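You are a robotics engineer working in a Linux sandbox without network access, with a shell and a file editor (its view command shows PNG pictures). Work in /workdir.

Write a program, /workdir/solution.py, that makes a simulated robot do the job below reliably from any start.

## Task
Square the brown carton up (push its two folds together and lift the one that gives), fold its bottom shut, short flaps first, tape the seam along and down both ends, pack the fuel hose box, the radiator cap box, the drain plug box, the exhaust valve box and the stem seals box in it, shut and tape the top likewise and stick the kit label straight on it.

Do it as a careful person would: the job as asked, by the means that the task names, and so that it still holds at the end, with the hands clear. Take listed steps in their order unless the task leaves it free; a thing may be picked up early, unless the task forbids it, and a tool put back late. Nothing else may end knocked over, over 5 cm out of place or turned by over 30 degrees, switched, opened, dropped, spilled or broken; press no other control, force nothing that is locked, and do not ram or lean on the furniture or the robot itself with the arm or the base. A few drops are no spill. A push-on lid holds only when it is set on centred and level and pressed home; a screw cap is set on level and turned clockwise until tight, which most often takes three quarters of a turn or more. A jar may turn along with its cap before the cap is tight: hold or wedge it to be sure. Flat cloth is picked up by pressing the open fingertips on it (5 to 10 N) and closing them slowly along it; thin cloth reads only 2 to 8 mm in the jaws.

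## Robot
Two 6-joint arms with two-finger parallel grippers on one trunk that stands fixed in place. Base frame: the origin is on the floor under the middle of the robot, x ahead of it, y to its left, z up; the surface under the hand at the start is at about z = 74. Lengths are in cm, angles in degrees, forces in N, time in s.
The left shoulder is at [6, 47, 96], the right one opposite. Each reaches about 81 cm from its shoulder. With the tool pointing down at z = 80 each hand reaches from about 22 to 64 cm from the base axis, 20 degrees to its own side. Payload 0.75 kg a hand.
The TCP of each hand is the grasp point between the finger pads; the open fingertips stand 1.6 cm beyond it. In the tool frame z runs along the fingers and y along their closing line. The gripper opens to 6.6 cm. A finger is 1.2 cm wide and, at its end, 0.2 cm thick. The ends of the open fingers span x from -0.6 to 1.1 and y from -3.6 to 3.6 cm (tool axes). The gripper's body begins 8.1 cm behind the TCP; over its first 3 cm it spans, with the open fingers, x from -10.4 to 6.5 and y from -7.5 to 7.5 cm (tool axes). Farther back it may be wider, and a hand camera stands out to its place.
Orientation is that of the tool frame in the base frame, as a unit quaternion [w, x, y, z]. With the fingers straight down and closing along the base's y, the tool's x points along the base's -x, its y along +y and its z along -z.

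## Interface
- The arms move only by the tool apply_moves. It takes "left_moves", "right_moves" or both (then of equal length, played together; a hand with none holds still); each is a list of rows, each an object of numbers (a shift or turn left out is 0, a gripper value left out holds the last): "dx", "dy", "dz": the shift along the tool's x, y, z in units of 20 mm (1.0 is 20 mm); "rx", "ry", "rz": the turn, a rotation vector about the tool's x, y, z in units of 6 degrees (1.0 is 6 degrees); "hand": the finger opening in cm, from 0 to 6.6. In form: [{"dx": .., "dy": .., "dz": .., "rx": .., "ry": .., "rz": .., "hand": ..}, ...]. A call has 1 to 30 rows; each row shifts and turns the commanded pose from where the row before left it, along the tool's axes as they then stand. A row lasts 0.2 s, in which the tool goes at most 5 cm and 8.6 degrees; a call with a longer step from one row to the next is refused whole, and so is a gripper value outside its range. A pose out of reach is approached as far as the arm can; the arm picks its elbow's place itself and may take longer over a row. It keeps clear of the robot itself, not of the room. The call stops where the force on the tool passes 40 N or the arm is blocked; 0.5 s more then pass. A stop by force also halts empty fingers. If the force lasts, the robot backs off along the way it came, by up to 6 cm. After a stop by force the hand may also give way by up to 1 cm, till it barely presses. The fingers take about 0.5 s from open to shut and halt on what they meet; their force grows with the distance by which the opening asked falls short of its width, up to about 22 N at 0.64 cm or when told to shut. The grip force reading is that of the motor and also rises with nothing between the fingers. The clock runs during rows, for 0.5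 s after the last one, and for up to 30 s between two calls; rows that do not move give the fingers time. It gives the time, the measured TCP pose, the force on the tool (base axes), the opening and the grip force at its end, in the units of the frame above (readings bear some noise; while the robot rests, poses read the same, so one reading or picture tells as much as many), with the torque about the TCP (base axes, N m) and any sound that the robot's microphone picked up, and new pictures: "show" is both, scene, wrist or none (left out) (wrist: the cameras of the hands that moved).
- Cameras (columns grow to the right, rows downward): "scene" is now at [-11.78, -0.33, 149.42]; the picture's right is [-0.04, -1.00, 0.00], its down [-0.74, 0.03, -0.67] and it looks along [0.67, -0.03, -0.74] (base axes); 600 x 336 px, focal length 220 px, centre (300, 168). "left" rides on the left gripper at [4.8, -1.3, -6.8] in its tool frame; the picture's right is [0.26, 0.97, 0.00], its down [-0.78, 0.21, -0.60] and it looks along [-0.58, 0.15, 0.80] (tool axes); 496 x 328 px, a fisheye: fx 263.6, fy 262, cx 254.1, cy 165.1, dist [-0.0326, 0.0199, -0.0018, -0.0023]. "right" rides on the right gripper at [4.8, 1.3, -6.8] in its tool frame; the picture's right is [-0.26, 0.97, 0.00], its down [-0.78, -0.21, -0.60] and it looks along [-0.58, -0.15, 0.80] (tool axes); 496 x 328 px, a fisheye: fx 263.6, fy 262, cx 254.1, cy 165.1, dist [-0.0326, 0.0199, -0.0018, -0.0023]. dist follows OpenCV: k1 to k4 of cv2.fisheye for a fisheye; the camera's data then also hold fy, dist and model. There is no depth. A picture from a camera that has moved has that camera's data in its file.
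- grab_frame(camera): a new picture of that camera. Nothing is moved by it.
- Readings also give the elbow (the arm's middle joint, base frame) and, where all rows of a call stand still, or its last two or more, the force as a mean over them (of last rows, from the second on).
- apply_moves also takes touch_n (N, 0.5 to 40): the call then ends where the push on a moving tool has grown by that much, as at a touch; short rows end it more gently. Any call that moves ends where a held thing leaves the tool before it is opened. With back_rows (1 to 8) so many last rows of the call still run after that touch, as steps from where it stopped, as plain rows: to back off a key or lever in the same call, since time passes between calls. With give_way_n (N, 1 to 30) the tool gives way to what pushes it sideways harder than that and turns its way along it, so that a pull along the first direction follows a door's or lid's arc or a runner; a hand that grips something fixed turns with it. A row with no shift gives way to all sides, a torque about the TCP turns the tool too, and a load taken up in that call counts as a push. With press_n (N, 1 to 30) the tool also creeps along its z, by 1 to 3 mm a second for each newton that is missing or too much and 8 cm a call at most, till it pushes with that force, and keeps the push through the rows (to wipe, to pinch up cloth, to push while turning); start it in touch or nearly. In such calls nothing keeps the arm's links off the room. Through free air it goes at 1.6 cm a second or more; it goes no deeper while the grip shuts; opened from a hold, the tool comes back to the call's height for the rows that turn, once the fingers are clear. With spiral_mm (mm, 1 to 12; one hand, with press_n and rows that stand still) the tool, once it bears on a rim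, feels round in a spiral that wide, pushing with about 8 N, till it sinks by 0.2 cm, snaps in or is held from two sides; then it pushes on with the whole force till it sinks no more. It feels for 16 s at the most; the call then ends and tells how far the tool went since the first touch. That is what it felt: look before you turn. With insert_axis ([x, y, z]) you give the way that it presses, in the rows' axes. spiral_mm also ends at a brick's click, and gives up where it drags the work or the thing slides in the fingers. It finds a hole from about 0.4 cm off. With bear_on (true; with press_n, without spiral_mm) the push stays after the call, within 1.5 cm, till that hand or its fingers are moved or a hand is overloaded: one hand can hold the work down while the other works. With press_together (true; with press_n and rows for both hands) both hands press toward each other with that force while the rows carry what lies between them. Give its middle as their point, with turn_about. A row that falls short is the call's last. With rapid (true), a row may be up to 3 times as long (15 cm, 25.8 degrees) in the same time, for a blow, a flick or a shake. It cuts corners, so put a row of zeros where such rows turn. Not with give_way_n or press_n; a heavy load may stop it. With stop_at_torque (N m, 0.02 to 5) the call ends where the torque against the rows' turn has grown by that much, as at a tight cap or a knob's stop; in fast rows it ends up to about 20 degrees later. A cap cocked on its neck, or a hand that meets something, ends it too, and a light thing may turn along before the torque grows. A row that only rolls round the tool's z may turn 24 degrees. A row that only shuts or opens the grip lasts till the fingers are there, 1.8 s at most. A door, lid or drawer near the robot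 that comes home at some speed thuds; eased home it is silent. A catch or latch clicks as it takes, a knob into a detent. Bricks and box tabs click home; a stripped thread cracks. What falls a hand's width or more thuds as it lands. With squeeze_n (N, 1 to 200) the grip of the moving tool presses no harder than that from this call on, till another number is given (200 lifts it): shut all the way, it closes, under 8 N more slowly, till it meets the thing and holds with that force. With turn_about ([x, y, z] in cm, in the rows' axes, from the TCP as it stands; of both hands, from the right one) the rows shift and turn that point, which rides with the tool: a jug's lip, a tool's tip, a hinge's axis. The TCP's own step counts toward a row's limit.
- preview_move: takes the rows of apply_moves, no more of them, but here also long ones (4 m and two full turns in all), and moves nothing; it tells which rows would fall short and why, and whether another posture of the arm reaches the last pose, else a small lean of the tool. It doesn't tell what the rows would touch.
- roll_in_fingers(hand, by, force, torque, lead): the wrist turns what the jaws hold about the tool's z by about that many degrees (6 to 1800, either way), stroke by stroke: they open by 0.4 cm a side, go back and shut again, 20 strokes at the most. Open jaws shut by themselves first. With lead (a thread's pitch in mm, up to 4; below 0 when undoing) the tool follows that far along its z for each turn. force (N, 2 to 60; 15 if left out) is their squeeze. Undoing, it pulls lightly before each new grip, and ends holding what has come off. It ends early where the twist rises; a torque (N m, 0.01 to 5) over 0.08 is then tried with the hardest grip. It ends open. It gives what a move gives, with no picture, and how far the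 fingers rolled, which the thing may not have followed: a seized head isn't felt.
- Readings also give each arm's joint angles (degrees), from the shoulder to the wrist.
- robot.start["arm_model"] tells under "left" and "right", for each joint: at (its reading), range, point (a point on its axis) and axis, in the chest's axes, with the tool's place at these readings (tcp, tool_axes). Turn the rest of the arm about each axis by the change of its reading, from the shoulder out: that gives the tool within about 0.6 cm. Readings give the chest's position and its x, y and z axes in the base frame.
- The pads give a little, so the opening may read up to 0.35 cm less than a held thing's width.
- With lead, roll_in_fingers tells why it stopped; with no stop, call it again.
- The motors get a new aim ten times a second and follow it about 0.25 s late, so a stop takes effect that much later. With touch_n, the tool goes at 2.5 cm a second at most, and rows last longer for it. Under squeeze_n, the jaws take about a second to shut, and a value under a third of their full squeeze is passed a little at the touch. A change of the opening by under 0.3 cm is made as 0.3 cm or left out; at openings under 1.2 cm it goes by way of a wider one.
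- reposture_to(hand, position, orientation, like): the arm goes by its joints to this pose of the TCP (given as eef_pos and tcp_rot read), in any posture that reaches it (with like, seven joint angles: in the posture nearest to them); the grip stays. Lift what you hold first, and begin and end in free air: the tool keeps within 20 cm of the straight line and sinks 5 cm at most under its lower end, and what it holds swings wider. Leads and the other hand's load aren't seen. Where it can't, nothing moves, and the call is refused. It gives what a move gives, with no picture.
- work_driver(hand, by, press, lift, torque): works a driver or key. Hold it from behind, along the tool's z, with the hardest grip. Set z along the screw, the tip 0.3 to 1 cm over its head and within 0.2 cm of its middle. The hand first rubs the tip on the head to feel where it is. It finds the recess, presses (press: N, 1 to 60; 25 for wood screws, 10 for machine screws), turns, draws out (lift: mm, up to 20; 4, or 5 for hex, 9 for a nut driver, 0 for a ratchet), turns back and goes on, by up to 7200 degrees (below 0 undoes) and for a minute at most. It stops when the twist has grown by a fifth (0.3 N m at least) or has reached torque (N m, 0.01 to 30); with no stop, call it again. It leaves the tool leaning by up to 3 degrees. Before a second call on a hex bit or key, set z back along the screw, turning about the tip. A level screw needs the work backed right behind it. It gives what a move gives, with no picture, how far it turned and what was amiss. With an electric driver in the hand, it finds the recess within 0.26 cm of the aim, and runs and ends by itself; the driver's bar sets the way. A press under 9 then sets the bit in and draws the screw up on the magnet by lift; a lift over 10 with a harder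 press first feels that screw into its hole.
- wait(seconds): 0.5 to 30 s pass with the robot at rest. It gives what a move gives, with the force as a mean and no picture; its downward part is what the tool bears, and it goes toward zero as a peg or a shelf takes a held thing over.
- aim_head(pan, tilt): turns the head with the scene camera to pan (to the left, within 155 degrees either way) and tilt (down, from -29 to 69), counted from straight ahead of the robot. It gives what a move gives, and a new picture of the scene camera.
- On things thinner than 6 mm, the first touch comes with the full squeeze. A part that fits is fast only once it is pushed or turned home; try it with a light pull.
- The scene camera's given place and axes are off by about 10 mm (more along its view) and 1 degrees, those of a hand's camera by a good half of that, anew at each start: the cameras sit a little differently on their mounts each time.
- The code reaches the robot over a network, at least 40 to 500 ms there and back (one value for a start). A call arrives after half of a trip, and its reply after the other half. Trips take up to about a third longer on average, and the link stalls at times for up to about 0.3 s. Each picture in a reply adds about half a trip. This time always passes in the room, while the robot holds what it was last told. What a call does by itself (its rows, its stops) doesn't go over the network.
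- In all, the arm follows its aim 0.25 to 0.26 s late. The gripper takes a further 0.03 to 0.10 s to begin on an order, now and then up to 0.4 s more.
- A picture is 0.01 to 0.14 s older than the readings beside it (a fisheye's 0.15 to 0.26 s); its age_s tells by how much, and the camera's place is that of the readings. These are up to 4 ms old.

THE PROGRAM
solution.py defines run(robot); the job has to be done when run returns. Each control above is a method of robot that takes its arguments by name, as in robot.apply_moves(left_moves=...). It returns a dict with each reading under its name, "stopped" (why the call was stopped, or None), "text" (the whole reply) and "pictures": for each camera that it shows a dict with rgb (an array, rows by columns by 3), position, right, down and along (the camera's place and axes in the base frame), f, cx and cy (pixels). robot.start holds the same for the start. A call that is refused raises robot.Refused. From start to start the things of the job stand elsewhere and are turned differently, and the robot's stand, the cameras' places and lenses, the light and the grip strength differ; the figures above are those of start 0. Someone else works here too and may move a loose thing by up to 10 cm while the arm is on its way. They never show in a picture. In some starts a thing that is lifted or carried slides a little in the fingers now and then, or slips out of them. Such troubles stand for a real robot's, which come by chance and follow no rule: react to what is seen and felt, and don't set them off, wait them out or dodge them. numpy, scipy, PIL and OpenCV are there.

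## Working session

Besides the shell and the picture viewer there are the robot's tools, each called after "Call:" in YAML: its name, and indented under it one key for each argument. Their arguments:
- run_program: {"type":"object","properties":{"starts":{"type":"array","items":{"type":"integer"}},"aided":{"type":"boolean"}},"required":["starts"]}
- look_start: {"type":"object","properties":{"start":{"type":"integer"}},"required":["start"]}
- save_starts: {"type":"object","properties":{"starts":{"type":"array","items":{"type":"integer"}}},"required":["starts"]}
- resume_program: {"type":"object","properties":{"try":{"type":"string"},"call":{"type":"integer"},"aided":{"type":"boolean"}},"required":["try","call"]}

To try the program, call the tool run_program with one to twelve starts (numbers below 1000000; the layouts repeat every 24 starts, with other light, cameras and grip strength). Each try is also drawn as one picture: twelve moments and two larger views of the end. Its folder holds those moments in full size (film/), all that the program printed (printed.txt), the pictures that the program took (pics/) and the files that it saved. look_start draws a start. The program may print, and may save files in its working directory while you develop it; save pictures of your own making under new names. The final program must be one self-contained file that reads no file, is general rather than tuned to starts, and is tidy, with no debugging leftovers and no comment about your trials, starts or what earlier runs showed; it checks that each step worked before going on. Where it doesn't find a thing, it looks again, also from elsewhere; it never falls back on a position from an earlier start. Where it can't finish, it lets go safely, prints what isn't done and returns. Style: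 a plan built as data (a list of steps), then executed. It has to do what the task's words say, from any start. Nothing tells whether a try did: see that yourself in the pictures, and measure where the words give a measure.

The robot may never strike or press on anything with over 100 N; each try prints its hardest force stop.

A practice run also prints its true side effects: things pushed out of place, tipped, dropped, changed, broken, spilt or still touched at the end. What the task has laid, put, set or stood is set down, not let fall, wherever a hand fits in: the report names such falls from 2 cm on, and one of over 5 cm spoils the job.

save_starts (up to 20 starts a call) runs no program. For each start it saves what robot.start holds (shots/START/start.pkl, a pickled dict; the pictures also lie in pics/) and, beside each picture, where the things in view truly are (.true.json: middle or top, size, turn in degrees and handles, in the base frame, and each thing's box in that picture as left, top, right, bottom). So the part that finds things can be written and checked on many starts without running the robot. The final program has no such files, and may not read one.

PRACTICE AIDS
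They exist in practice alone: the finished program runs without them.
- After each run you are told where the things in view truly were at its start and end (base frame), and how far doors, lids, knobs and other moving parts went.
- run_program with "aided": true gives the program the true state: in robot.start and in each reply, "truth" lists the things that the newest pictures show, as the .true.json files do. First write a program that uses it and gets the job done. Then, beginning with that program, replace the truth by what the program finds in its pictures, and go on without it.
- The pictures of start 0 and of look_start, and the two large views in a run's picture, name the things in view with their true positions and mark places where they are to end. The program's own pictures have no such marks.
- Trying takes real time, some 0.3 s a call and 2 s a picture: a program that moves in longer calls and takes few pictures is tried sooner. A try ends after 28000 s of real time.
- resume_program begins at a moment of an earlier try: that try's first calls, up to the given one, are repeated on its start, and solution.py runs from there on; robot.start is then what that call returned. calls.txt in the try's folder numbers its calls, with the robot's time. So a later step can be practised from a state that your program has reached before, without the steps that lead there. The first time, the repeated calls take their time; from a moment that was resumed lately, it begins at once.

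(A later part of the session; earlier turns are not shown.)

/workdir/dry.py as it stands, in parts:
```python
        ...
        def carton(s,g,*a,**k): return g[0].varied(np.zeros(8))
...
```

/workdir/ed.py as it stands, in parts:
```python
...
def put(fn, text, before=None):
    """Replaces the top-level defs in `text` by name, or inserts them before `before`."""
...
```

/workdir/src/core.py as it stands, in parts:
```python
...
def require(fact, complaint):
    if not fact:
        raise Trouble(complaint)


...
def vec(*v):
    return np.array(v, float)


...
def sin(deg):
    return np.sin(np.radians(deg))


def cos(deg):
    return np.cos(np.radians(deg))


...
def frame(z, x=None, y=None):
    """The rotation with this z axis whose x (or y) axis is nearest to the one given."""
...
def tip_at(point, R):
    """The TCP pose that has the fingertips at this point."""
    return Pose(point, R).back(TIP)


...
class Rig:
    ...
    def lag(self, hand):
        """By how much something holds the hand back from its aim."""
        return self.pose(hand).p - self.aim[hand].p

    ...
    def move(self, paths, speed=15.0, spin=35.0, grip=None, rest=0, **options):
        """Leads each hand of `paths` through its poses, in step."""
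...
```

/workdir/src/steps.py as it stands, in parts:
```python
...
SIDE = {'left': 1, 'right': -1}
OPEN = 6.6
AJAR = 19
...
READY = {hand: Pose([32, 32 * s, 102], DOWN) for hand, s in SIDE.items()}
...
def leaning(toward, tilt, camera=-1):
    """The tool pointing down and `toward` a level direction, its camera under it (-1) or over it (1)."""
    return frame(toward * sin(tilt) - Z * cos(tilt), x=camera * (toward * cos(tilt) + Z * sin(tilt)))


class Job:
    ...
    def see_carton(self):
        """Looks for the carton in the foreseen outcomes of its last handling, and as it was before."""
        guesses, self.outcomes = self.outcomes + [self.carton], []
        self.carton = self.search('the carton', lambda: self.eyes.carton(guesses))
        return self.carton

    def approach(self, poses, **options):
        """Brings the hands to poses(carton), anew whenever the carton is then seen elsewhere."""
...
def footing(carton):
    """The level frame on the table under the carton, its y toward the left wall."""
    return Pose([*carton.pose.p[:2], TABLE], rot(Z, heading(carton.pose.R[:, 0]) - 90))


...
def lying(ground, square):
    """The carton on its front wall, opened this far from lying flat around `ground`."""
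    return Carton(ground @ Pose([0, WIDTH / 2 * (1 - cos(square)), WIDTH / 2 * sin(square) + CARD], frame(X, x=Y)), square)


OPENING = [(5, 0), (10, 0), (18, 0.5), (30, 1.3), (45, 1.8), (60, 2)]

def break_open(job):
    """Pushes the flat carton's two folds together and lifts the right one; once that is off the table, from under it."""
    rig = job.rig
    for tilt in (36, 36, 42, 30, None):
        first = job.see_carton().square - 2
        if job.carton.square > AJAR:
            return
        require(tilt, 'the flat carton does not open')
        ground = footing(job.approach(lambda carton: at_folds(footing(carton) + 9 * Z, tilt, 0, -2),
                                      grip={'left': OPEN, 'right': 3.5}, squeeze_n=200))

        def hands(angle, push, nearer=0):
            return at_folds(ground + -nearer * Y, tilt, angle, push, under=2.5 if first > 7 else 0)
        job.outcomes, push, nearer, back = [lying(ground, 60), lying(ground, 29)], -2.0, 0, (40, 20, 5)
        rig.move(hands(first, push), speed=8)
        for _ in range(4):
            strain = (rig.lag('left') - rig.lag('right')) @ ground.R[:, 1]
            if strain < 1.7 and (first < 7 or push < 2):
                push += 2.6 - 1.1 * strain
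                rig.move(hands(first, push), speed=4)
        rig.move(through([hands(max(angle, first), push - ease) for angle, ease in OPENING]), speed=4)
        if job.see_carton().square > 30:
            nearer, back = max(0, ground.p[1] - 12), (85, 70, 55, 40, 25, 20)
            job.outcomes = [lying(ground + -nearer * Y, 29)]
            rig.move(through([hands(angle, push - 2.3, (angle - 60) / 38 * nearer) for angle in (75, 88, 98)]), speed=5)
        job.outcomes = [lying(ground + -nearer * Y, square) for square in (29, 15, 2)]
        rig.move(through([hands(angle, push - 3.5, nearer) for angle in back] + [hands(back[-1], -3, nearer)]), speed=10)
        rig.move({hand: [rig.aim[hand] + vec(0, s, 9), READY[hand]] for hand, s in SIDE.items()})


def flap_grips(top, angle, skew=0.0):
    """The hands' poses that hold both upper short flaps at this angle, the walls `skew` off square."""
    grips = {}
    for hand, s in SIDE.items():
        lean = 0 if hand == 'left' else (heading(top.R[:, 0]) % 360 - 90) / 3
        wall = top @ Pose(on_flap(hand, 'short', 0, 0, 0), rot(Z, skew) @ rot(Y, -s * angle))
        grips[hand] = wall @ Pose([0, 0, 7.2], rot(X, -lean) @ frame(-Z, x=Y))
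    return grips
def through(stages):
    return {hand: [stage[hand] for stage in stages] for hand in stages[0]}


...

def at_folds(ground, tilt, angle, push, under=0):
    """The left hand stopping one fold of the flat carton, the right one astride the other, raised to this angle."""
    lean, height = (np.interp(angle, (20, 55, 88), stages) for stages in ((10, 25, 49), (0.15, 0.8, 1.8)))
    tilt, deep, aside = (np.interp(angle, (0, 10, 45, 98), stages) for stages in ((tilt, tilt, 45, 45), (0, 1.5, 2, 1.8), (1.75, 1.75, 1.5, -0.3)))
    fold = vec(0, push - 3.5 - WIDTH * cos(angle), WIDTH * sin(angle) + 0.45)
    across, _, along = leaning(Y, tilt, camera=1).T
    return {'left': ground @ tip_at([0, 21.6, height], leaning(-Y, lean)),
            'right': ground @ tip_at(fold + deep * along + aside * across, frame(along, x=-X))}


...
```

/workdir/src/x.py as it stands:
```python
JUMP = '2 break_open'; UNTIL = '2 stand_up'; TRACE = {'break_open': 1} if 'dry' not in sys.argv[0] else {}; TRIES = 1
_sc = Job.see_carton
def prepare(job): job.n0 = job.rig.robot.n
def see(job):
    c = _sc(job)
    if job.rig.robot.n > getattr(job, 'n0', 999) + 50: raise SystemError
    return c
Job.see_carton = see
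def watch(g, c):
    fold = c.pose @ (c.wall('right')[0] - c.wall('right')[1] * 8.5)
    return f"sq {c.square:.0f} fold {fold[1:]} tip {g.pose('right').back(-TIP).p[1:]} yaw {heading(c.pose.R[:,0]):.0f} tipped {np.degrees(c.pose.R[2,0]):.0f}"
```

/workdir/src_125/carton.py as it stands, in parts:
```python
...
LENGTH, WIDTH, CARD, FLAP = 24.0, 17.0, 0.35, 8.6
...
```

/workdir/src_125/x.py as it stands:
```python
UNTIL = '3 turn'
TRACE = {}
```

```bash
cd /workdir && for f in runs/1[0-2]*/printed.txt; do awk -v f=$f '/ T: p/ {last=$0} /^@.*break_open/ {match(last,/sq [0-9]+/); printf "%s %s; ", substr(f,6,14), substr(last,RSTART,RLENGTH); exit}' $f; done; echo; cat ed.py; cat src/core.py
```

```text
107_start1/pri sq 33; 107_start6/pri sq 32; 107_start7/pri sq 32; 108_start1/pri sq 32; 108_start2/pri sq 30; 108_start3/pri sq 32; 108_start4/pri sq 32; 108_start5/pri sq 31; 108_start7/pri sq 26; 109_start2/pri sq 29; 109_start5/pri sq 22; 109_start7/pri sq 31; 112_start0/pri sq 30; 112_start1/pri sq 25; 112_start3/pri sq 32; 112_start4/pri sq 32; 112_start5/pri sq 32; 112_start6/pri sq 31; 115_start10/pr sq 32; 115_start11/pr sq 30; 115_start12/pr sq 31; 115_start13/pr sq 31; 115_start8/pri sq 23; 115_start9/pri sq 30; 118_start10/pr sq 33; 118_start11/pr sq 31; 118_start12/pr sq 31; 118_start14/pr sq 32; 118_start9/pri sq 29; 119_start15/pr sq 23; 119_start17/pr sq 31; 119_start18/pr sq 31; 119_start20/pr sq 31; 119_start21/pr sq 25; 119_start22/pr sq 32; 119_start23/pr sq 32; 121_start16/pr sq 32; 123_start0/pri sq 31; 123_start1/pri sq 31; 123_start15/pr sq 31; 123_start19/pr sq 31; 123_start8/pri sq 30; 125_start16/pr sq 31; 126_start2019/ sq 31; 126_start2020/ sq 31; 126_start2021/ sq 31; 126_start2022/ sq 27; 126_start2032/ sq 32; 126_start2039/ sq 32; 127_start2021/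 sq 30; 129_start2021/ sq 21; 
import re,sys
def put(fn, text, before=None):
    """Replaces the top-level defs in `text` by name, or inserts them before `before`."""
    s=open(fn).read()
    for block in re.split(r'\n(?=def |class )', '\n'+text.strip('\n'))[1:]:
        name=re.match(r'(def|class) \w+[(:]',block).group(0); block=block.rstrip('\n')+'\n'
        m=re.search(r'^'+re.escape(name)+r'.*\n(?:(?:[ ].*)?\n)*',s,re.M)
        if m: s=s[:m.start()]+block+('\n\n' if m.end()<len(s) else '')+s[m.end():]
        elif before: i=s.index('\n'+before)+1; s=s[:i]+block+'\n\n'+s[i:]
        else: s=s.rstrip('\n')+'\n\n\n'+block
    open(fn,'w').write(s)
def sub(fn,*pairs):
    s=open(fn).read()
    for a,b in zip(pairs[::2],pairs[1::2]):
        assert s.count(a)>=1,('missing',a); s=s.replace(a,b)
    open(fn,'w').write(s)
S='/workdir/src/steps.py'; C='/workdir/src/core.py'
EY='/workdir/src/eyes.py'; V='/workdir/src/vision.py'; K='/workdir/src/carton.py'; D='/workdir/src/dbg.py'; ET='/workdir/src/eyes_true.py'
import re
from collections import namedtuple
from contextlib import suppress
from functools import partial
from itertools import product

import numpy as np
import cv2
from scipy import ndimage
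from scipy.spatial import ConvexHull
from scipy.spatial.transform import Rotation

X, Y, Z = np.eye(3)
TABLE = 74.0
HANDS = ('left', 'right')
CAMERAS = ('scene', *HANDS)


class Trouble(Exception):
    """A step did not work."""


class Slip(Trouble):
    """A held thing slipped out of the fingers."""


def require(fact, complaint):
    if not fact:
        raise Trouble(complaint)


# ---------------------------------------------------------------- geometry

def vec(*v):
    return np.array(v, float)


def unit(v):
    v = np.asarray(v, float)
    return v / np.linalg.norm(v, axis=-1, keepdims=True)


def sin(deg):
    return np.sin(np.radians(deg))


def cos(deg):
    return np.cos(np.radians(deg))


def heading(v):
    return np.degrees(np.arctan2(v[1], v[0]))


def wrap(deg, period=360):
    return (deg + period / 2) % period - period / 2


def rot(axis, deg):
    return Rotation.from_rotvec(unit(axis) * np.radians(deg)).as_matrix()


def turn_vector(R):
    return np.degrees(Rotation.from_matrix(R).as_rotvec())


def turn_matrix(v):
    return Rotation.from_rotvec(np.radians(v)).as_matrix()


def frame(z, x=None, y=None):
    """The rotation with this z axis whose x (or y) axis is nearest to the one given."""
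    z = unit(z)
    if x is None:
        x = np.cross(y, z)
    x = unit(np.asarray(x, float) - z * np.dot(x, z))
    return np.column_stack([x, np.cross(z, x), z])


class Pose:
    """A rigid transform: pose @ pose composes, pose @ points maps points."""

    def __init__(self, p=(0, 0, 0), R=np.eye(3)):
        self.p, self.R = np.array(p, float), np.array(R, float)

    def __matmul__(self, other):
        if isinstance(other, Pose):
            return Pose(self.p + self.R @ other.p, self.R @ other.R)
        return np.asarray(other, float) @ self.R.T + self.p

    def __add__(self, shift):
        return Pose(self.p + shift, self.R)

    def inv(self):
        return Pose(-self.R.T @ self.p, self.R.T)

    def back(self, distance):
        return self + -distance * self.R[:, 2]

    def turned(self, axis, deg, about=None):
        about = self.p if about is None else np.asarray(about, float)
        R = rot(axis, deg)
        return Pose(about + R @ (self.p - about), R @ self.R)

    def toward(self, other, share):
        turn = turn_vector(self.R.T @ other.R)
        return Pose(self.p + share * (other.p - self.p), self.R @ turn_matrix(share * turn))

    def gap(self, other):
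        return np.linalg.norm(self.p - other.p), np.linalg.norm(turn_vector(self.R.T @ other.R))


def near(a, b, shift, turn):
    return bool(np.less(a.gap(b), (shift, turn)).all())


DOWN = frame(-Z, x=-X)
TIP = 1.6


def tip_at(point, R):
    """The TCP pose that has the fingertips at this point."""
    return Pose(point, R).back(TIP)


# ---------------------------------------------------------------- arms

SHOULDER = {'left': vec(6, 47, 96), 'right': vec(6, -47, 96)}
MIRROR = {'left': -1, 'right': 1}
UPPER_ARM, FOREARM, WRIST_TO_TCP, CRANK = 30.585, 30.0, 19.98, 11.227
JOINT_RANGE = np.array([[-175, 175], [-104, 70], [16, 178], [-175, 175], [-105, 126], [-175, 175]], float)


def joints_for(hand, pose, like=None):
    """The six joint angles for a TCP pose (wrist posture nearest to `like`), or None."""
    wrist = pose.back(WRIST_TO_TCP).p - SHOULDER[hand]
    d = np.linalg.norm(wrist)
    if not 8 < d < UPPER_ARM + FOREARM:
        return None
    swing = heading(wrist)
    lean = heading((wrist[2], np.hypot(*wrist[:2])))
    upper = lean - CRANK - np.degrees(np.arccos((UPPER_ARM**2 + d * d - FOREARM**2) / (2 * UPPER_ARM * d)))
    fore = lean + np.degrees(np.arccos((FOREARM**2 + d * d - UPPER_ARM**2) / (2 * FOREARM * d)))
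    M = (rot(Z, swing) @ rot(Y, fore)).T @ pose.R
    roll, bend, spin = heading(M[:, 2]), np.degrees(np.arccos(np.clip(M[2, 2], -1, 1))), heading((-M[2, 0], M[2, 1]))
    m = MIRROR[hand]
    q = vec(m * swing, upper, fore - upper, m * roll, bend, m * spin)
    if like is not None and abs(wrap(q[3] - like[3])) > 90:
        q[3:] = wrap(q[3] + 180), -bend, wrap(q[5] + 180)
    if like is not None:
        q[[3, 5]] = like[[3, 5]] + wrap(q[[3, 5]] - like[[3, 5]])
    return q


def pose_for(hand, q):
    """The TCP pose at these joint angles."""
    m = MIRROR[hand]
    swing = rot(Z, m * q[0])
    fore = swing @ rot(Y, q[1] + q[2])
    wrist = SHOULDER[hand] + UPPER_ARM * swing @ rot(Y, q[1] + CRANK) @ Z + FOREARM * fore @ Z
    return Pose(wrist, fore @ rot(Z, m * q[3]) @ rot(Y, q[4]) @ rot(Z, m * q[5])).back(-WRIST_TO_TCP)


def swing(hand, start, goal, steps=12):
    """The poses on the way from start to goal when all joints turn evenly."""
    a, b = (joints_for(hand, within_reach(hand, pose)) for pose in (start, goal))
    if a is None or b is None:
        raise Trouble(f'the {hand} hand cannot reach {np.round(goal.p)}')
    return [pose_for(hand, a + (b - a) * (i + 1) / steps) for i in range(steps)]


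def within_reach(hand, pose):
    """The pose, leant about the fingertips as far as it takes to keep the elbow bent."""
    tips = pose.back(-TIP).p
    for lean in range(35):
        leant = pose.turned(np.cross(pose.R[:, 2], tips - SHOULDER[hand]), lean, tips)
        if np.linalg.norm(leant.back(WRIST_TO_TCP).p - SHOULDER[hand]) < 59.5 and joints_for(hand, leant)[1] < 66:
            if lean: LEANS.append((hand, lean))
            return leant
    return pose


def joint_room(q):
    """How many degrees the joints stay off their nearest limit."""
    return -99.0 if q is None else float(min((q - JOINT_RANGE[:, 0]).min(), (JOINT_RANGE[:, 1] - q).min()))


def lifting_steps(hand, a, b):
    """How many steps the shoulder needs to lift a load from one pose to another; stretched out, it is slow."""
    start, end = joints_for(hand, a), joints_for(hand, b)
    if start is None or end is None:
        return 1
    return (start[1] - end[1]) / np.interp(sag_and_friction(hand, start, 1)[0][1], (1.5, 1.9, 2.25), (6, 1.8, 0.5))


def in_step(paths, shift, turn, loaded=()):
    """Cuts the hands' paths into equally many short steps; wide turns go the way that suits the wrist's joints."""
    steps = {hand: [] for hand in paths}
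    for leg in range(1, max(map(len, paths.values()))):
        ends = {hand: (path[min(leg, len(path)) - 1], path[min(leg, len(path) - 1)]) for hand, path in paths.items()}
        needs = [max(np.divide(a.gap(b), (shift, turn))) for a, b in ends.values()] + [lifting_steps(hand, *ends[hand]) for hand in loaded]
        count = max(1, int(np.ceil(max(needs) - 1e-6)))
        for hand, (a, b) in ends.items():
            line = [a.toward(b, (i + 1) / count) for i in range(count)]
            turns = swing(hand, a, b, count) if a.gap(b)[1] > 25 else line
            steps[hand] += [Pose(at.p, turned.R) for at, turned in zip(line, turns)]
    return steps


def sag_and_friction(hand, q, load):
    """Per joint, in degrees: how far gravity bends it off its command, and how far friction holds it back."""
    m = MIRROR[hand]
    fore = rot(Z, m * q[0]) @ rot(Y, q[1] + q[2])
    tool = pose_for(hand, q).R[:, 2]
    levers = vec(sin(q[1] + CRANK), sin(q[1] + q[2]), tool @ rot(Z, m * q[0]) @ X)
    shoulder = levers @ (vec(1.13, 0.68, 0.29) + load * vec(0.29, 0.29, 0.19))
    elbow = levers @ (vec(0, 0.44, 0) + load * vec(0, 0.29, 0.19))
    droop = np.cross(Z, tool)
    sag = vec(0, shoulder, elbow, 0.4 * m * droop @ fore[:, 2], 0.13 * droop @ fore @ rot(Z, m * q[3]) @ Y, 0)
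    return sag, vec(0.15, 0.35 + 0.48 * abs(shoulder), 0.1 + 0.8 * abs(elbow), 0.15, 0.15, 0.15)


class Rig:
    """The robot, driven by absolute poses; the commands lead the soft joints by their sag and friction."""

    def __init__(self, robot):
        self.robot, self.reply = robot, robot.start
        self.load = dict.fromkeys(HANDS, 0.0)
        self.zero = {hand: np.zeros(6) for hand in HANDS}
        self.heard = ''
        self.aim = {hand: self.pose(hand) for hand in HANDS}
        self.sent = dict(self.aim)
        self.lead = {hand: np.zeros(6) for hand in HANDS}

    def rebase(self):
        """Commands both hands anew to where they stand."""
        for hand in HANDS:
            try:
                self.anchor(hand, self.pose(hand), self.joints(hand))
            except self.robot.Refused:
                self.aim[hand], self.sent[hand] = self.pose(hand), self.correction(hand).inv() @ self.pose(hand)

    def correction(self, hand):
        """The motion from where the motors read the hand to where it is."""
        return pose_for(hand, self.joints(hand)) @ pose_for(hand, self.joints(hand) - self.zero[hand]).inv()

    def pose(self, hand):
        w, x, y, z = self.reply[hand + '_tcp_rot']
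        return self.correction(hand) @ Pose(self.reply[hand + '_eef_pos'], Rotation.from_quat([x, y, z, w]).as_matrix())

    def joints(self, hand):
        return np.delete(self.reply[hand + '_joint angles'], 2) + self.zero[hand]

    def force(self, hand):
        return np.array(self.reply[hand + '_force'])

    def opening(self, hand):
        return self.reply[hand + '_gripper_width']

    def lag(self, hand):
        """By how much something holds the hand back from its aim."""
        return self.pose(hand).p - self.aim[hand].p

    def anchor(self, hand, pose, like=None):
        """Goes to a pose in free air by an absolute command, from which later rows count."""
        q = joints_for(hand, pose, like) - self.zero[hand]
        sent = pose_for(hand, q - sag_and_friction(hand, q, self.load[hand])[0])
        x, y, z, w = Rotation.from_matrix(sent.R).as_quat()
        self.reply = self.robot.reposture_to(hand=hand, position=sent.p.tolist(), orientation=[w, x, y, z],
                                             like=np.insert(q, 2, 0).tolist())
        self.aim[hand], self.sent[hand], self.lead[hand] = pose, sent, np.zeros(6)

    def _command(self, hand, track):
        """The commands that make the hand follow a track of poses."""
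        q, commands = joints_for(hand, self.aim[hand], self.joints(hand)), []
        for pose in track:
            before, q = q, joints_for(hand, pose, q)
            if q is not None and abs(q[5]) < 190:
                q[5] = np.clip(q[5], -172.5, 172.5)
            if joint_room(q) < min(2, joint_room(before) - 0.1):
                raise Trouble(f'the {hand} hand cannot reach {np.round(pose.p)} {q}')
            sag, friction = sag_and_friction(hand, q, self.load[hand])
            self.lead[hand] = np.clip(self.lead[hand] + (q - before) / 0.25, -1, 1)
            commands.append(pose_for(hand, q - self.zero[hand] - sag + friction * self.lead[hand]))
        return commands

    def move(self, paths, speed=15.0, spin=35.0, grip=None, rest=0, **options):
        """Leads each hand of `paths` through its poses, in step."""
        paths = {hand: [self.aim[hand]] + [within_reach(hand, pose) for pose in np.atleast_1d(path)] for hand, path in paths.items()}
        tracks = in_step(paths, 0.2 * speed, 0.2 * spin)
        leads = {hand: self._command(hand, tracks[hand]) for hand in paths}
        commands = in_step({hand: [self.sent[hand]] + lead + lead[-1:] * rest for hand, lead in leads.items()}, 4.8, 8.3,
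                           [hand for hand in paths if self.load[hand]])
        rows = {}
        for hand, poses in commands.items():
            poses = [self.sent[hand]] + poses
            rows[hand] = [self._row(a.inv() @ b, (grip or {}).get(hand)) for a, b in zip(poses, poses[1:])]
            self.aim[hand], self.sent[hand] = paths[hand][-1], poses[-1]
        self.heard, openings = '', {hand: self.opening(hand) for hand in paths}
        for first in range(0, len(poses) - 1, 30):
            self.reply = self.robot.apply_moves(**{hand + '_moves': rows[hand][first:first + 30] for hand in rows}, **options)
            self.heard += ' '.join(line for line in self.reply['text'].splitlines() if line.startswith('heard'))
            stop = self.reply['stopped']
            if 'short by' in self.reply['text'] and not stop:
                self.rebase()
                return require(all(self.aim[hand].gap(path[-1])[0] < 2.5 for hand, path in paths.items()), 'a pose is out of reach')
            if stop:
                self.rebase()
                row = first + int(re.search(r'row (\d+)', stop)[1])
                done = np.argmin(sum(np.array([sum(pose.gap(commands[hand][row - 1])) for pose in leads[hand]]) for hand in paths))
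                if 'left the tool' in stop:
                    if not grip and any(self.opening(hand) <= max(0.1, openings[hand] / 2) for hand in paths):
                        raise Slip('the held thing slipped out')
                else:
                    sagged = all(np.hypot(*(self.aim[hand].p - tracks[hand][done].p)[:2]) < 4 for hand in paths)
                    require('blocked;' in stop and sagged and speed > 1.5, f'a move was stopped: {stop}')
                    speed, spin = 1.5, 6
                return self.move({hand: track[done:] for hand, track in tracks.items()}, speed=speed, spin=spin, grip=grip, rest=rest, **options)

    def escape(self, hand, pose):
        """Moves a hand toward a pose, as far as its joints allow."""
        q = joints_for(hand, self.aim[hand], self.joints(hand))
        goal = joints_for(hand, within_reach(hand, pose), q)
        if goal is not None:
            goal = np.clip(goal, *(JOINT_RANGE + (4, -4)).T)
            self.move({hand: [pose_for(hand, q + share * (goal - q)) for share in np.linspace(0.1, 1, 10)]}, speed=8)

    def unwind(self, hand, pose):
        """Brings a hand through free air to a pose, from whatever posture its wrist is in."""
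        q = self.joints(hand)
        if q[4] > 10 and abs(q[[3, 5]]).max() < 160:
            return self.move({hand: swing(hand, self.aim[hand], pose)}, spin=25)
        try:
            self.anchor(hand, pose)
        except self.robot.Refused:
            self.escape(hand, self.aim[hand] + vec(8, 20 * np.sign(SHOULDER[hand][1]), 4))
            self.anchor(hand, pose)

    def press(self, poses, depth, limit, strain):
        """Moves the hands to poses(depth), deeper and deeper till they are held back by `strain`; returns the depth."""
        while True:
            self.move(poses(depth), speed=4)
            held = np.mean([self.lag(hand) @ (pose.p - poses(depth + 1)[hand].p) for hand, pose in poses(depth).items()])
            if held > strain - 0.15 or depth >= limit:
                return depth
            depth = min(limit, depth + strain + 0.15 - max(held, 0))

    def lower(self, hand, pose, doubt):
        """Sets a held thing down at a pose, or where it meets something up to `doubt` higher."""
        try:
            self.press(lambda depth: {hand: pose + -depth * Z}, -doubt, 0, 0.7)
        except Trouble:
            if self.pose(hand).gap(pose)[0] > 3:
                raise

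    @staticmethod
    def _row(step, opening):
        row = dict(zip(('dx', 'dy', 'dz', 'rx', 'ry', 'rz'), map(float, [*step.p / 2, *turn_vector(step.R) / 6])))
        return row if opening is None else {**row, 'hand': float(opening)}

    def grip(self, openings, **options):
        self.move({hand: self.aim[hand] for hand in openings}, grip=openings, rest=1, **options)
```

```bash
cd /workdir && python3 - <<'EOF'
from ed import *
put(S, '''
def break_open(job):
    """Pushes the flat carton's two folds together and lifts the right one; once that is off the table, astride it."""
    rig = job.rig
    for tilt in (36, 36, 42, 30, None):
        first = job.see_carton().square - 2
        if job.carton.square > AJAR:
            return
        require(tilt, 'the flat carton does not open')
        at_fold = partial(astride_fold if first > 7 else pushing_fold, tilt)
        ground = footing(job.approach(lambda carton: at_folds(at_fold, footing(carton) + 9 * Z, 0, -2),
                                      grip={'left': OPEN, 'right': 3.5}, squeeze_n=200))
        hands = partial(at_folds, at_fold, ground)
        job.outcomes, push, nearer, back = [lying(ground, 60), lying(ground, 29)], -2.0, 0, (40, 20, 5)
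        rig.move(hands(first, push), speed=8)
        for _ in range(4):
            strain = (rig.lag('left') - rig.lag('right')) @ ground.R[:, 1]
            if strain < 1.7 and (first < 7 or push < 2):
                push += 2.6 - 1.1 * strain
                rig.move(hands(first, push), speed=4)
        rig.move(through([hands(max(angle, first), push - ease) for angle, ease in OPENING]), speed=4)
        if job.see_carton().square > 30:
            nearer, back = max(0, ground.p[1] - 12), (85, 70, 55, 40, 25, 20)
            job.outcomes = [lying(ground + -nearer * Y, 29)]
            rig.move(through([hands(angle, push - 2.3, (angle - 60) / 38 * nearer) for angle in (75, 88, 98)]), speed=5)
        job.outcomes = [lying(ground + -nearer * Y, square) for square in (29, 15, 2)]
        rig.move(through([hands(angle, push - 3.5, nearer) for angle in back] + [hands(back[-1], -3, nearer)]), speed=10)
        rig.move({hand: [rig.aim[hand] + vec(0, s, 9), READY[hand]] for hand, s in SIDE.items()})


def at_folds(at_fold, ground, angle, push, nearer=0):
    """The left hand stopping one fold of the lying carton, the right one at the other, raised to this angle."""
    ground += -nearer * Y
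    lean, height = (np.interp(angle, (20, 55, 88), stages) for stages in ((10, 25, 49), (0.15, 0.8, 1.8)))
    fold = vec(0, push - 3.5 - WIDTH * cos(angle), WIDTH * sin(angle) + 0.45)
    return {'left': ground @ tip_at([0, 21.6, height], leaning(-Y, lean)), 'right': ground @ (at_fold(angle) + fold)}
''')
put(S, '''
def pushing_fold(tilt, angle):
    """Both fingertips against the fold, from where that is."""
    return tip_at(-np.interp(angle, (0, 30, 60, 80), (0, 0.15, 1.15, 1.65)) * Z, leaning(Y, np.interp(angle, (60, 95), (tilt, 48))))


def astride_fold(tilt, angle):
    """One finger under the fold and one over it, from where that is."""
    tilt, deep, aside = (np.interp(angle, (0, 10, 45, 98), stages)
                         for stages in ((tilt, tilt, 45, 45), (0, 1.5, 2, 1.8), (1.75, 1.75, 1.5, -0.3)))
    across, _, along = leaning(Y, tilt, camera=1).T
    return tip_at(deep * along + aside * across, frame(along, x=-X))
''', 'def at_folds')
EOF
echo > src/x.py; ./b.sh && ./dry.py 126 2>&1 | tail -12; cat src/dbg.py
```

```text
dry ok _start2019 1023 140
dry ok _start2020 1044 140
dry ok _start2021 1028 140
dry ok _start2022 1045 140
3 true_up 2 left true_up:1268 [70.0, 14.0, 82.0, -11.0, 82.0, 173.0]
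dry ok _start2032 1098 149
dry ok _start2039 1099 140

from scipy.optimize import least_squares
import pickle, glob, os, sys, types, copy, traceback
np.set_printoptions(precision=1, suppress=True, linewidth=200)
KNOWN = ('stopped','text','clock','truth','pictures','chest position','chest axes','head pan, tilt','stops so far')
def rep(g, tag, hands=HANDS):
    print(tag, end=' ')
    for h in ([hands] if isinstance(hands,str) else hands):
        print(f'{h[0]} e', g.lag(h).round(1), 'F', g.force(h).round().astype(int), 'w%.1f' % g.opening(h), end='  ')
    print(g.heard, g.reply['stopped'] or '')
def truth(g):
    return {n.replace('brown carton ', ''): t for n, t in g.robot.truth.items()}
def snap(g, *cams):
    for c in cams or ('scene',): g.robot.grab_frame(camera=c)
def _key(r): return (r['clock'], tuple(r['left_eef_pos']), tuple(r['right_eef_pos']))
class Spy:
    def __init__(s, robot):
        s._r = robot; s.start = s.last = robot.start; s.Refused = robot.Refused; s.n = 0; s.job = None; s.step = 0
        s.truth = {t['name']: t for t in robot.start.get('truth', [])}
    def __reduce__(s): return (int, ())
    def dump(s):
        with open('state3.pkl', 'ab') as f: pickle.dump((_key(s.last), s.n, s.step, s.truth, pickle.dumps(s.job)), f)
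    def __getattr__(s, name):
        f = getattr(s._r, name)
        def call(**kw):
            was = s.last; r = f(**kw); s.n += 1
            if 'left_eef_pos' in r: s.last = r
            PICS.update(r.get('pictures') or {})
            if r.get('stopped') and not ('left the tool' in r['stopped'] and 'fold_short_flaps' in [l.name for l in traceback.extract_stack()]):
                print('   !! stop at call', s.n, r['stopped'][11:75])
                if 'blocked' in r['stopped']:
                    h = 'left' if 'left hand' in r['stopped'] else 'right'; n = int(re.search(r'row (\d+)', r['stopped'])[1])
                    if len(kw[h + '_moves']) < 30:
                        P = s.job.rig.sent[h]; L = [P.p]
                        for w in kw[h + '_moves'][::-1]: P = P @ Pose(2 * vec(w['dx'], w['dy'], w['dz']), turn_matrix(6 * vec(w['rx'], w['ry'], w['rz']))).inv(); L.insert(0, P.p)
                        print('     cmd', *L[max(0, n - 4):n + 1], 'was', was[h + '_eef_pos'], 'is', r[h + '_eef_pos'], r[h + '_force'], round(r['clock'] - was['clock'], 1))
            if 'short' in r.get('text', ''): print('   !! short at call', s.n, [l[-110:] for l in r['text'].split('\n') if 'short' in l])
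            new = {t['name']: t for t in r.get('truth', [])}
            if sum('carton' in n for n in new) >= 4: s.truth = {n: t for n, t in s.truth.items() if 'carton' not in n}
            s.truth.update(new)
            return r
        return call
def mark(job, name=''):
    spy = job.rig.robot; spy.dump(); print(f'@{spy.n} t{spy.last["clock"]:.0f} {name}')
def states(fn):
    with open(fn, 'rb') as f:
        while True:
            try: yield pickle.load(f)
            except EOFError: break
def picklable():
    m = types.ModuleType('sol'); m.__dict__.update(globals()); sys.modules['sol'] = m
    for v in list(globals().values()):
        if isinstance(v, type) and v.__module__ == Spy.__module__ and v is not Spy: v.__module__ = 'sol'
def run(robot):
    picklable()
    spy = Spy(robot); job = None
    if robot.start['clock'] > 0:
        k = _key(robot.start); best = None
        for fn in sorted(glob.glob('../*/state3.pkl'))[::-1][:400]:
            for e in states(fn):
                d = abs(e[0][0] - k[0]) * 0.01 + np.abs(np.array(e[0][1:]) - np.array(k[1:])).sum()
                if best is None or d < best[0] - 1e-9: best = (d, e, fn)
            if best and best[0] < 1e-6: break
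        print('resumed', best[0], best[1][1:3], best[2])
        _, spy.n, spy.step, spy.truth, blob = best[1]; job = pickle.loads(blob); job.rig.robot = spy
    spy.job = job = job or Job(spy); job.__dict__.setdefault('tapings', 0)
    if JUMP: spy.step = [f[0].startswith(JUMP) for f in FLAT].index(True)
    fails = {}; prepare(job)
    def where(e): return ' '.join(f'{l.name}:{l.lineno}' for l in traceback.extract_tb(e.__traceback__) if l.name not in ('run', 'require', 'move', 'call', '_traced', '_traced2', '_command'))
    try:
        while spy.step < len(FLAT) and not any(f[0].startswith(UNTIL) for f in FLAT[:spy.step + 1]):
            name, first, action, *args = FLAT[spy.step]
            try: action(job, *args); spy.step += 1; mark(job, name)
            except (Trouble, spy.Refused) as e:
                print('TROUBLE', where(e), str(e)[:110]); fails[first] = fails.get(first, 0) + 1
                part = PLAN[int(name.split()[0])]; done = False
                for _ in range(2):
                    try: withdraw(job); done = bool(part.done and part.done(job)); break
                    except (Trouble, spy.Refused) as e: print('TROUBLE', where(e), str(e)[:110])
                spy.step = first + done * len(part.steps); mark(job, 'withdrawn')
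                if not done and fails[first] >= TRIES: print('GAVE UP'); give_up(job); return
        extra(job); print('DONE')
    except Exception: print('CRASH', traceback.format_exc()[-900:])
    finally: print('END call', spy.n, ' ' * 3000)
FLAT = []; TRIES = 5
for _i, (_, _steps, _) in enumerate(PLAN): FLAT += [(f'{_i} {s[0].__name__}' + ''.join(' ' + a for a in s[1:] if isinstance(a, str)), len(FLAT), *s) for s in _steps]

def true_carton(g):
    T = truth(g) if not isinstance(g, dict) else g
    sq = [T[w + ' wall']['now'] if w != 'back' else 180 - T['back wall']['now'] for w in WALLS if w + ' wall' in T]
    fl = {(w, e): T[f'{w} {e} flap']['now'] for w in WALLS for e in ENDS if f'{w} {e} flap' in T}
    c = Carton(Pose(), sq[0] if sq else 90, fl); A = []; B = []
    if 'brown carton' in T: A.append(c.wall('front')[0]); B.append(T['brown carton']['centre'])
    for w in WALLS:
        if w + ' wall' in T: A.append(c.wall(w)[0]); B.append(T[w + ' wall']['centre'])
    for (w, e) in fl:
        h, al, d, _ = c.flap(w, e); t = T[f'{w} {e} flap']
        A += [h, h + d * FLAP / 2]; B += [t['pivot'], t['centre']]
    if len(A) < 4: return None
    A = np.array(A); B = np.array(B)
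    R = Rotation.align_vectors(B - B.mean(0), A - A.mean(0))[0].as_matrix()
    c.pose = Pose(B.mean(0) - R @ A.mean(0), R); c.res = np.abs(c.pose @ A - B).max(); c.seen = fl; c.sq_seen = bool(sq)
    return c
def cstr(c):
    seen = getattr(c, 'seen', c.flaps)
    f = lambda e: ' '.join(f'{w[0]}{c.flaps[w, e]:.0f}' for w in WALLS if (w, e) in seen and abs(c.flaps[w, e]) > 2)
    return f'p {c.pose.p} yaw {heading(c.pose.R[:,0]):.0f} tilt {np.degrees(np.arccos(np.clip(c.pose.R[2,2],-1,1))):.0f} sq {c.square:.0f} B[{f("bottom")}] T[{f("top")}]'
def tr(g, *names):
    snap(g); T = truth(g); c = true_carton(g)
    s = cstr(c) if c else 'no carton'
    for n in names:
        if n in T: s += f' | {n[:8]} ' + ' '.join(str(v) for k, v in T[n].items() if k in ('centre', 'yaw', 'tilt'))
    print('     T:', s)
def true_gun(g, guess):
    t=truth(g).get('red tape gun')
    if not t: return None
    def f(x):
        P=Pose(guess.p+x[:3],turn_matrix(x[3:])@guess.R)
        m=-P.R[:,1]
        return np.r_[P@[5,14.1,0]-t['centre'],P@[3.3,23.4,0]-t['handles'][0],0.1*wrap(heading(m)-t['yaw'])*np.hypot(*m[:2]),0.1*(np.degrees(np.arccos(min(1,P.R[2,2])))-t['tilt']),x[3:]*0.002]
    x=least_squares(f,np.zeros(6)+.01).x
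    return Pose(guess.p+x[:3],turn_matrix(x[3:])@guess.R)
def true_pose(g, name):
    t = truth(g).get(name)
    return t and Pose(t['centre'], rot(Z, t['yaw']))
def record(g, kind, arg, *cams):
    pics = {c: g.robot.grab_frame(camera=c)['pictures'][c] for c in cams}
    who = [l.name for l in traceback.extract_stack()]; who = who[who.index('run') + 1]
    with open('rec.pkl', 'ab') as f:
        pickle.dump(dict(kind=kind, who=who, n=g.robot.n, arg=arg, pics=pics, truth=truth(g), reply={k: v for k, v in g.reply.items() if k not in ('pictures', 'truth')}), f)
def merged_carton(g, guess):
    c = true_carton(g); seen = dict.fromkeys(c.flaps, np.nan) | c.seen
    c = Carton(c.pose, c.square, seen).carried(Pose()); guess = min(np.atleast_1d(guess), key=lambda o: o.pose.gap(c.pose)[1])
    c.flaps = {k: guess.flaps[k] if np.isnan(v) else v for k, v in c.flaps.items()}
    return c
UNTIL = 'zzz'; JUMP = ''
def extra(job): pass
def prepare(job): pass
TRACE = {}
_move = Rig.move
LEANS = []
def _traced(s, paths, **k):
    try: return _traced2(s, paths, **k)
    finally:
        if LEANS and max(l for h, l in LEANS) > 25: print('   lean', max(LEANS, key=lambda e: e[1]), [f'{l.name}:{l.lineno}' for l in traceback.extract_stack()][-2], file=sys.__stdout__ if 'dry' in sys.argv[0] else None)
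        LEANS.clear()
        names = [l.name for l in traceback.extract_stack()]
        if any(n.startswith(('tape_', 'tear_')) for n in names):
            HEARD.append(s.heard.replace('heard:', '').replace('rip', 'r').replace('snap', 'S').replace(',', '').replace(' ', '') + '|' * (k.get('speed') == 3))
        elif s.heard or max(max(np.linalg.norm(s.lag(h)) / LOUD, np.linalg.norm(s.force(h)) / 32) for h in paths) > 0.9: rep(s, '  ' + [f'{l.name}:{l.lineno}' for l in traceback.extract_stack() if l.name not in ('press', '_pressed', 'grip', 'approach', 'roll', 'lower', 'brace')][-2], list(paths))
HEARD = []; LOUD = 3.3
_sight = sight_roller
def roller_text(job):
    s = job.rig; c = true_carton(s); Q = deck(c).inv() @ true_gun(s, s.pose('right') @ job.hold.inv())
    return Q.p, deck(c), f'ln{heading((Q.R[2, 1], Q.R[0, 1])):.0f} c{(c.pose.p - job.bench.p) @ job.bench.R[:, :2]}'
def sight_roller(job, point, inward):
    m = _sight(job, point, inward); s = job.rig; k = [i for i in range(3) if not inward[i]]; est = deck(job.carton).inv() @ m; t = 'est %s' % est[k]
    if getattr(s.robot, 'truth', None): p, top, t = roller_text(job); t = f'{p} e{(est - p)[k]} {t}'
    HEARD.append(f' {t} lag %.1f ' % -(s.lag('right') @ deck(job.carton).R @ inward))
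    return m
_stroke = stroke
def stroke(job, *a, **k):
    try: _stroke(job, *a, **k)
    finally: print('  tape', ''.join(HEARD)); HEARD.clear()
def _traced2(s, paths, **k):
    who = [l.name for l in traceback.extract_stack() if l.name in TRACE]
    if not who or k.get('rest'): return _move(s, paths, **k)
    every = TRACE[who[-1]]; paths = {h: p if isinstance(p, list) else [p] for h, p in paths.items()}
    for i in range(0, max(map(len, paths.values())), every):
        part = {h: p[i:i + every] for h, p in paths.items() if len(p) > i}
        ok = _move(s, part, **k); hd = s.heard; snap(s); c = true_carton(s)
        print(f'#{s.robot.n}', ' '.join(f'{h[0]}{s.lag(h).round(1)}' for h in part), hd, watch(s, c))
    return True
Rig.move = _traced
def watch(g, c):
    job = g.robot.job
    if g.load['right'] and hasattr(job, 'hold') and c:
        P = true_gun(g, g.pose('right') @ job.hold.inv()); Q = deck(c).inv() @ P
        return f'roller {Q.p} lean {heading((Q.R[2,1], Q.R[0,1])):.0f} c {c.pose.p[:2]} ' + cstr(c).split(' sq ')[1]
    return cstr(c) if c else ''
```

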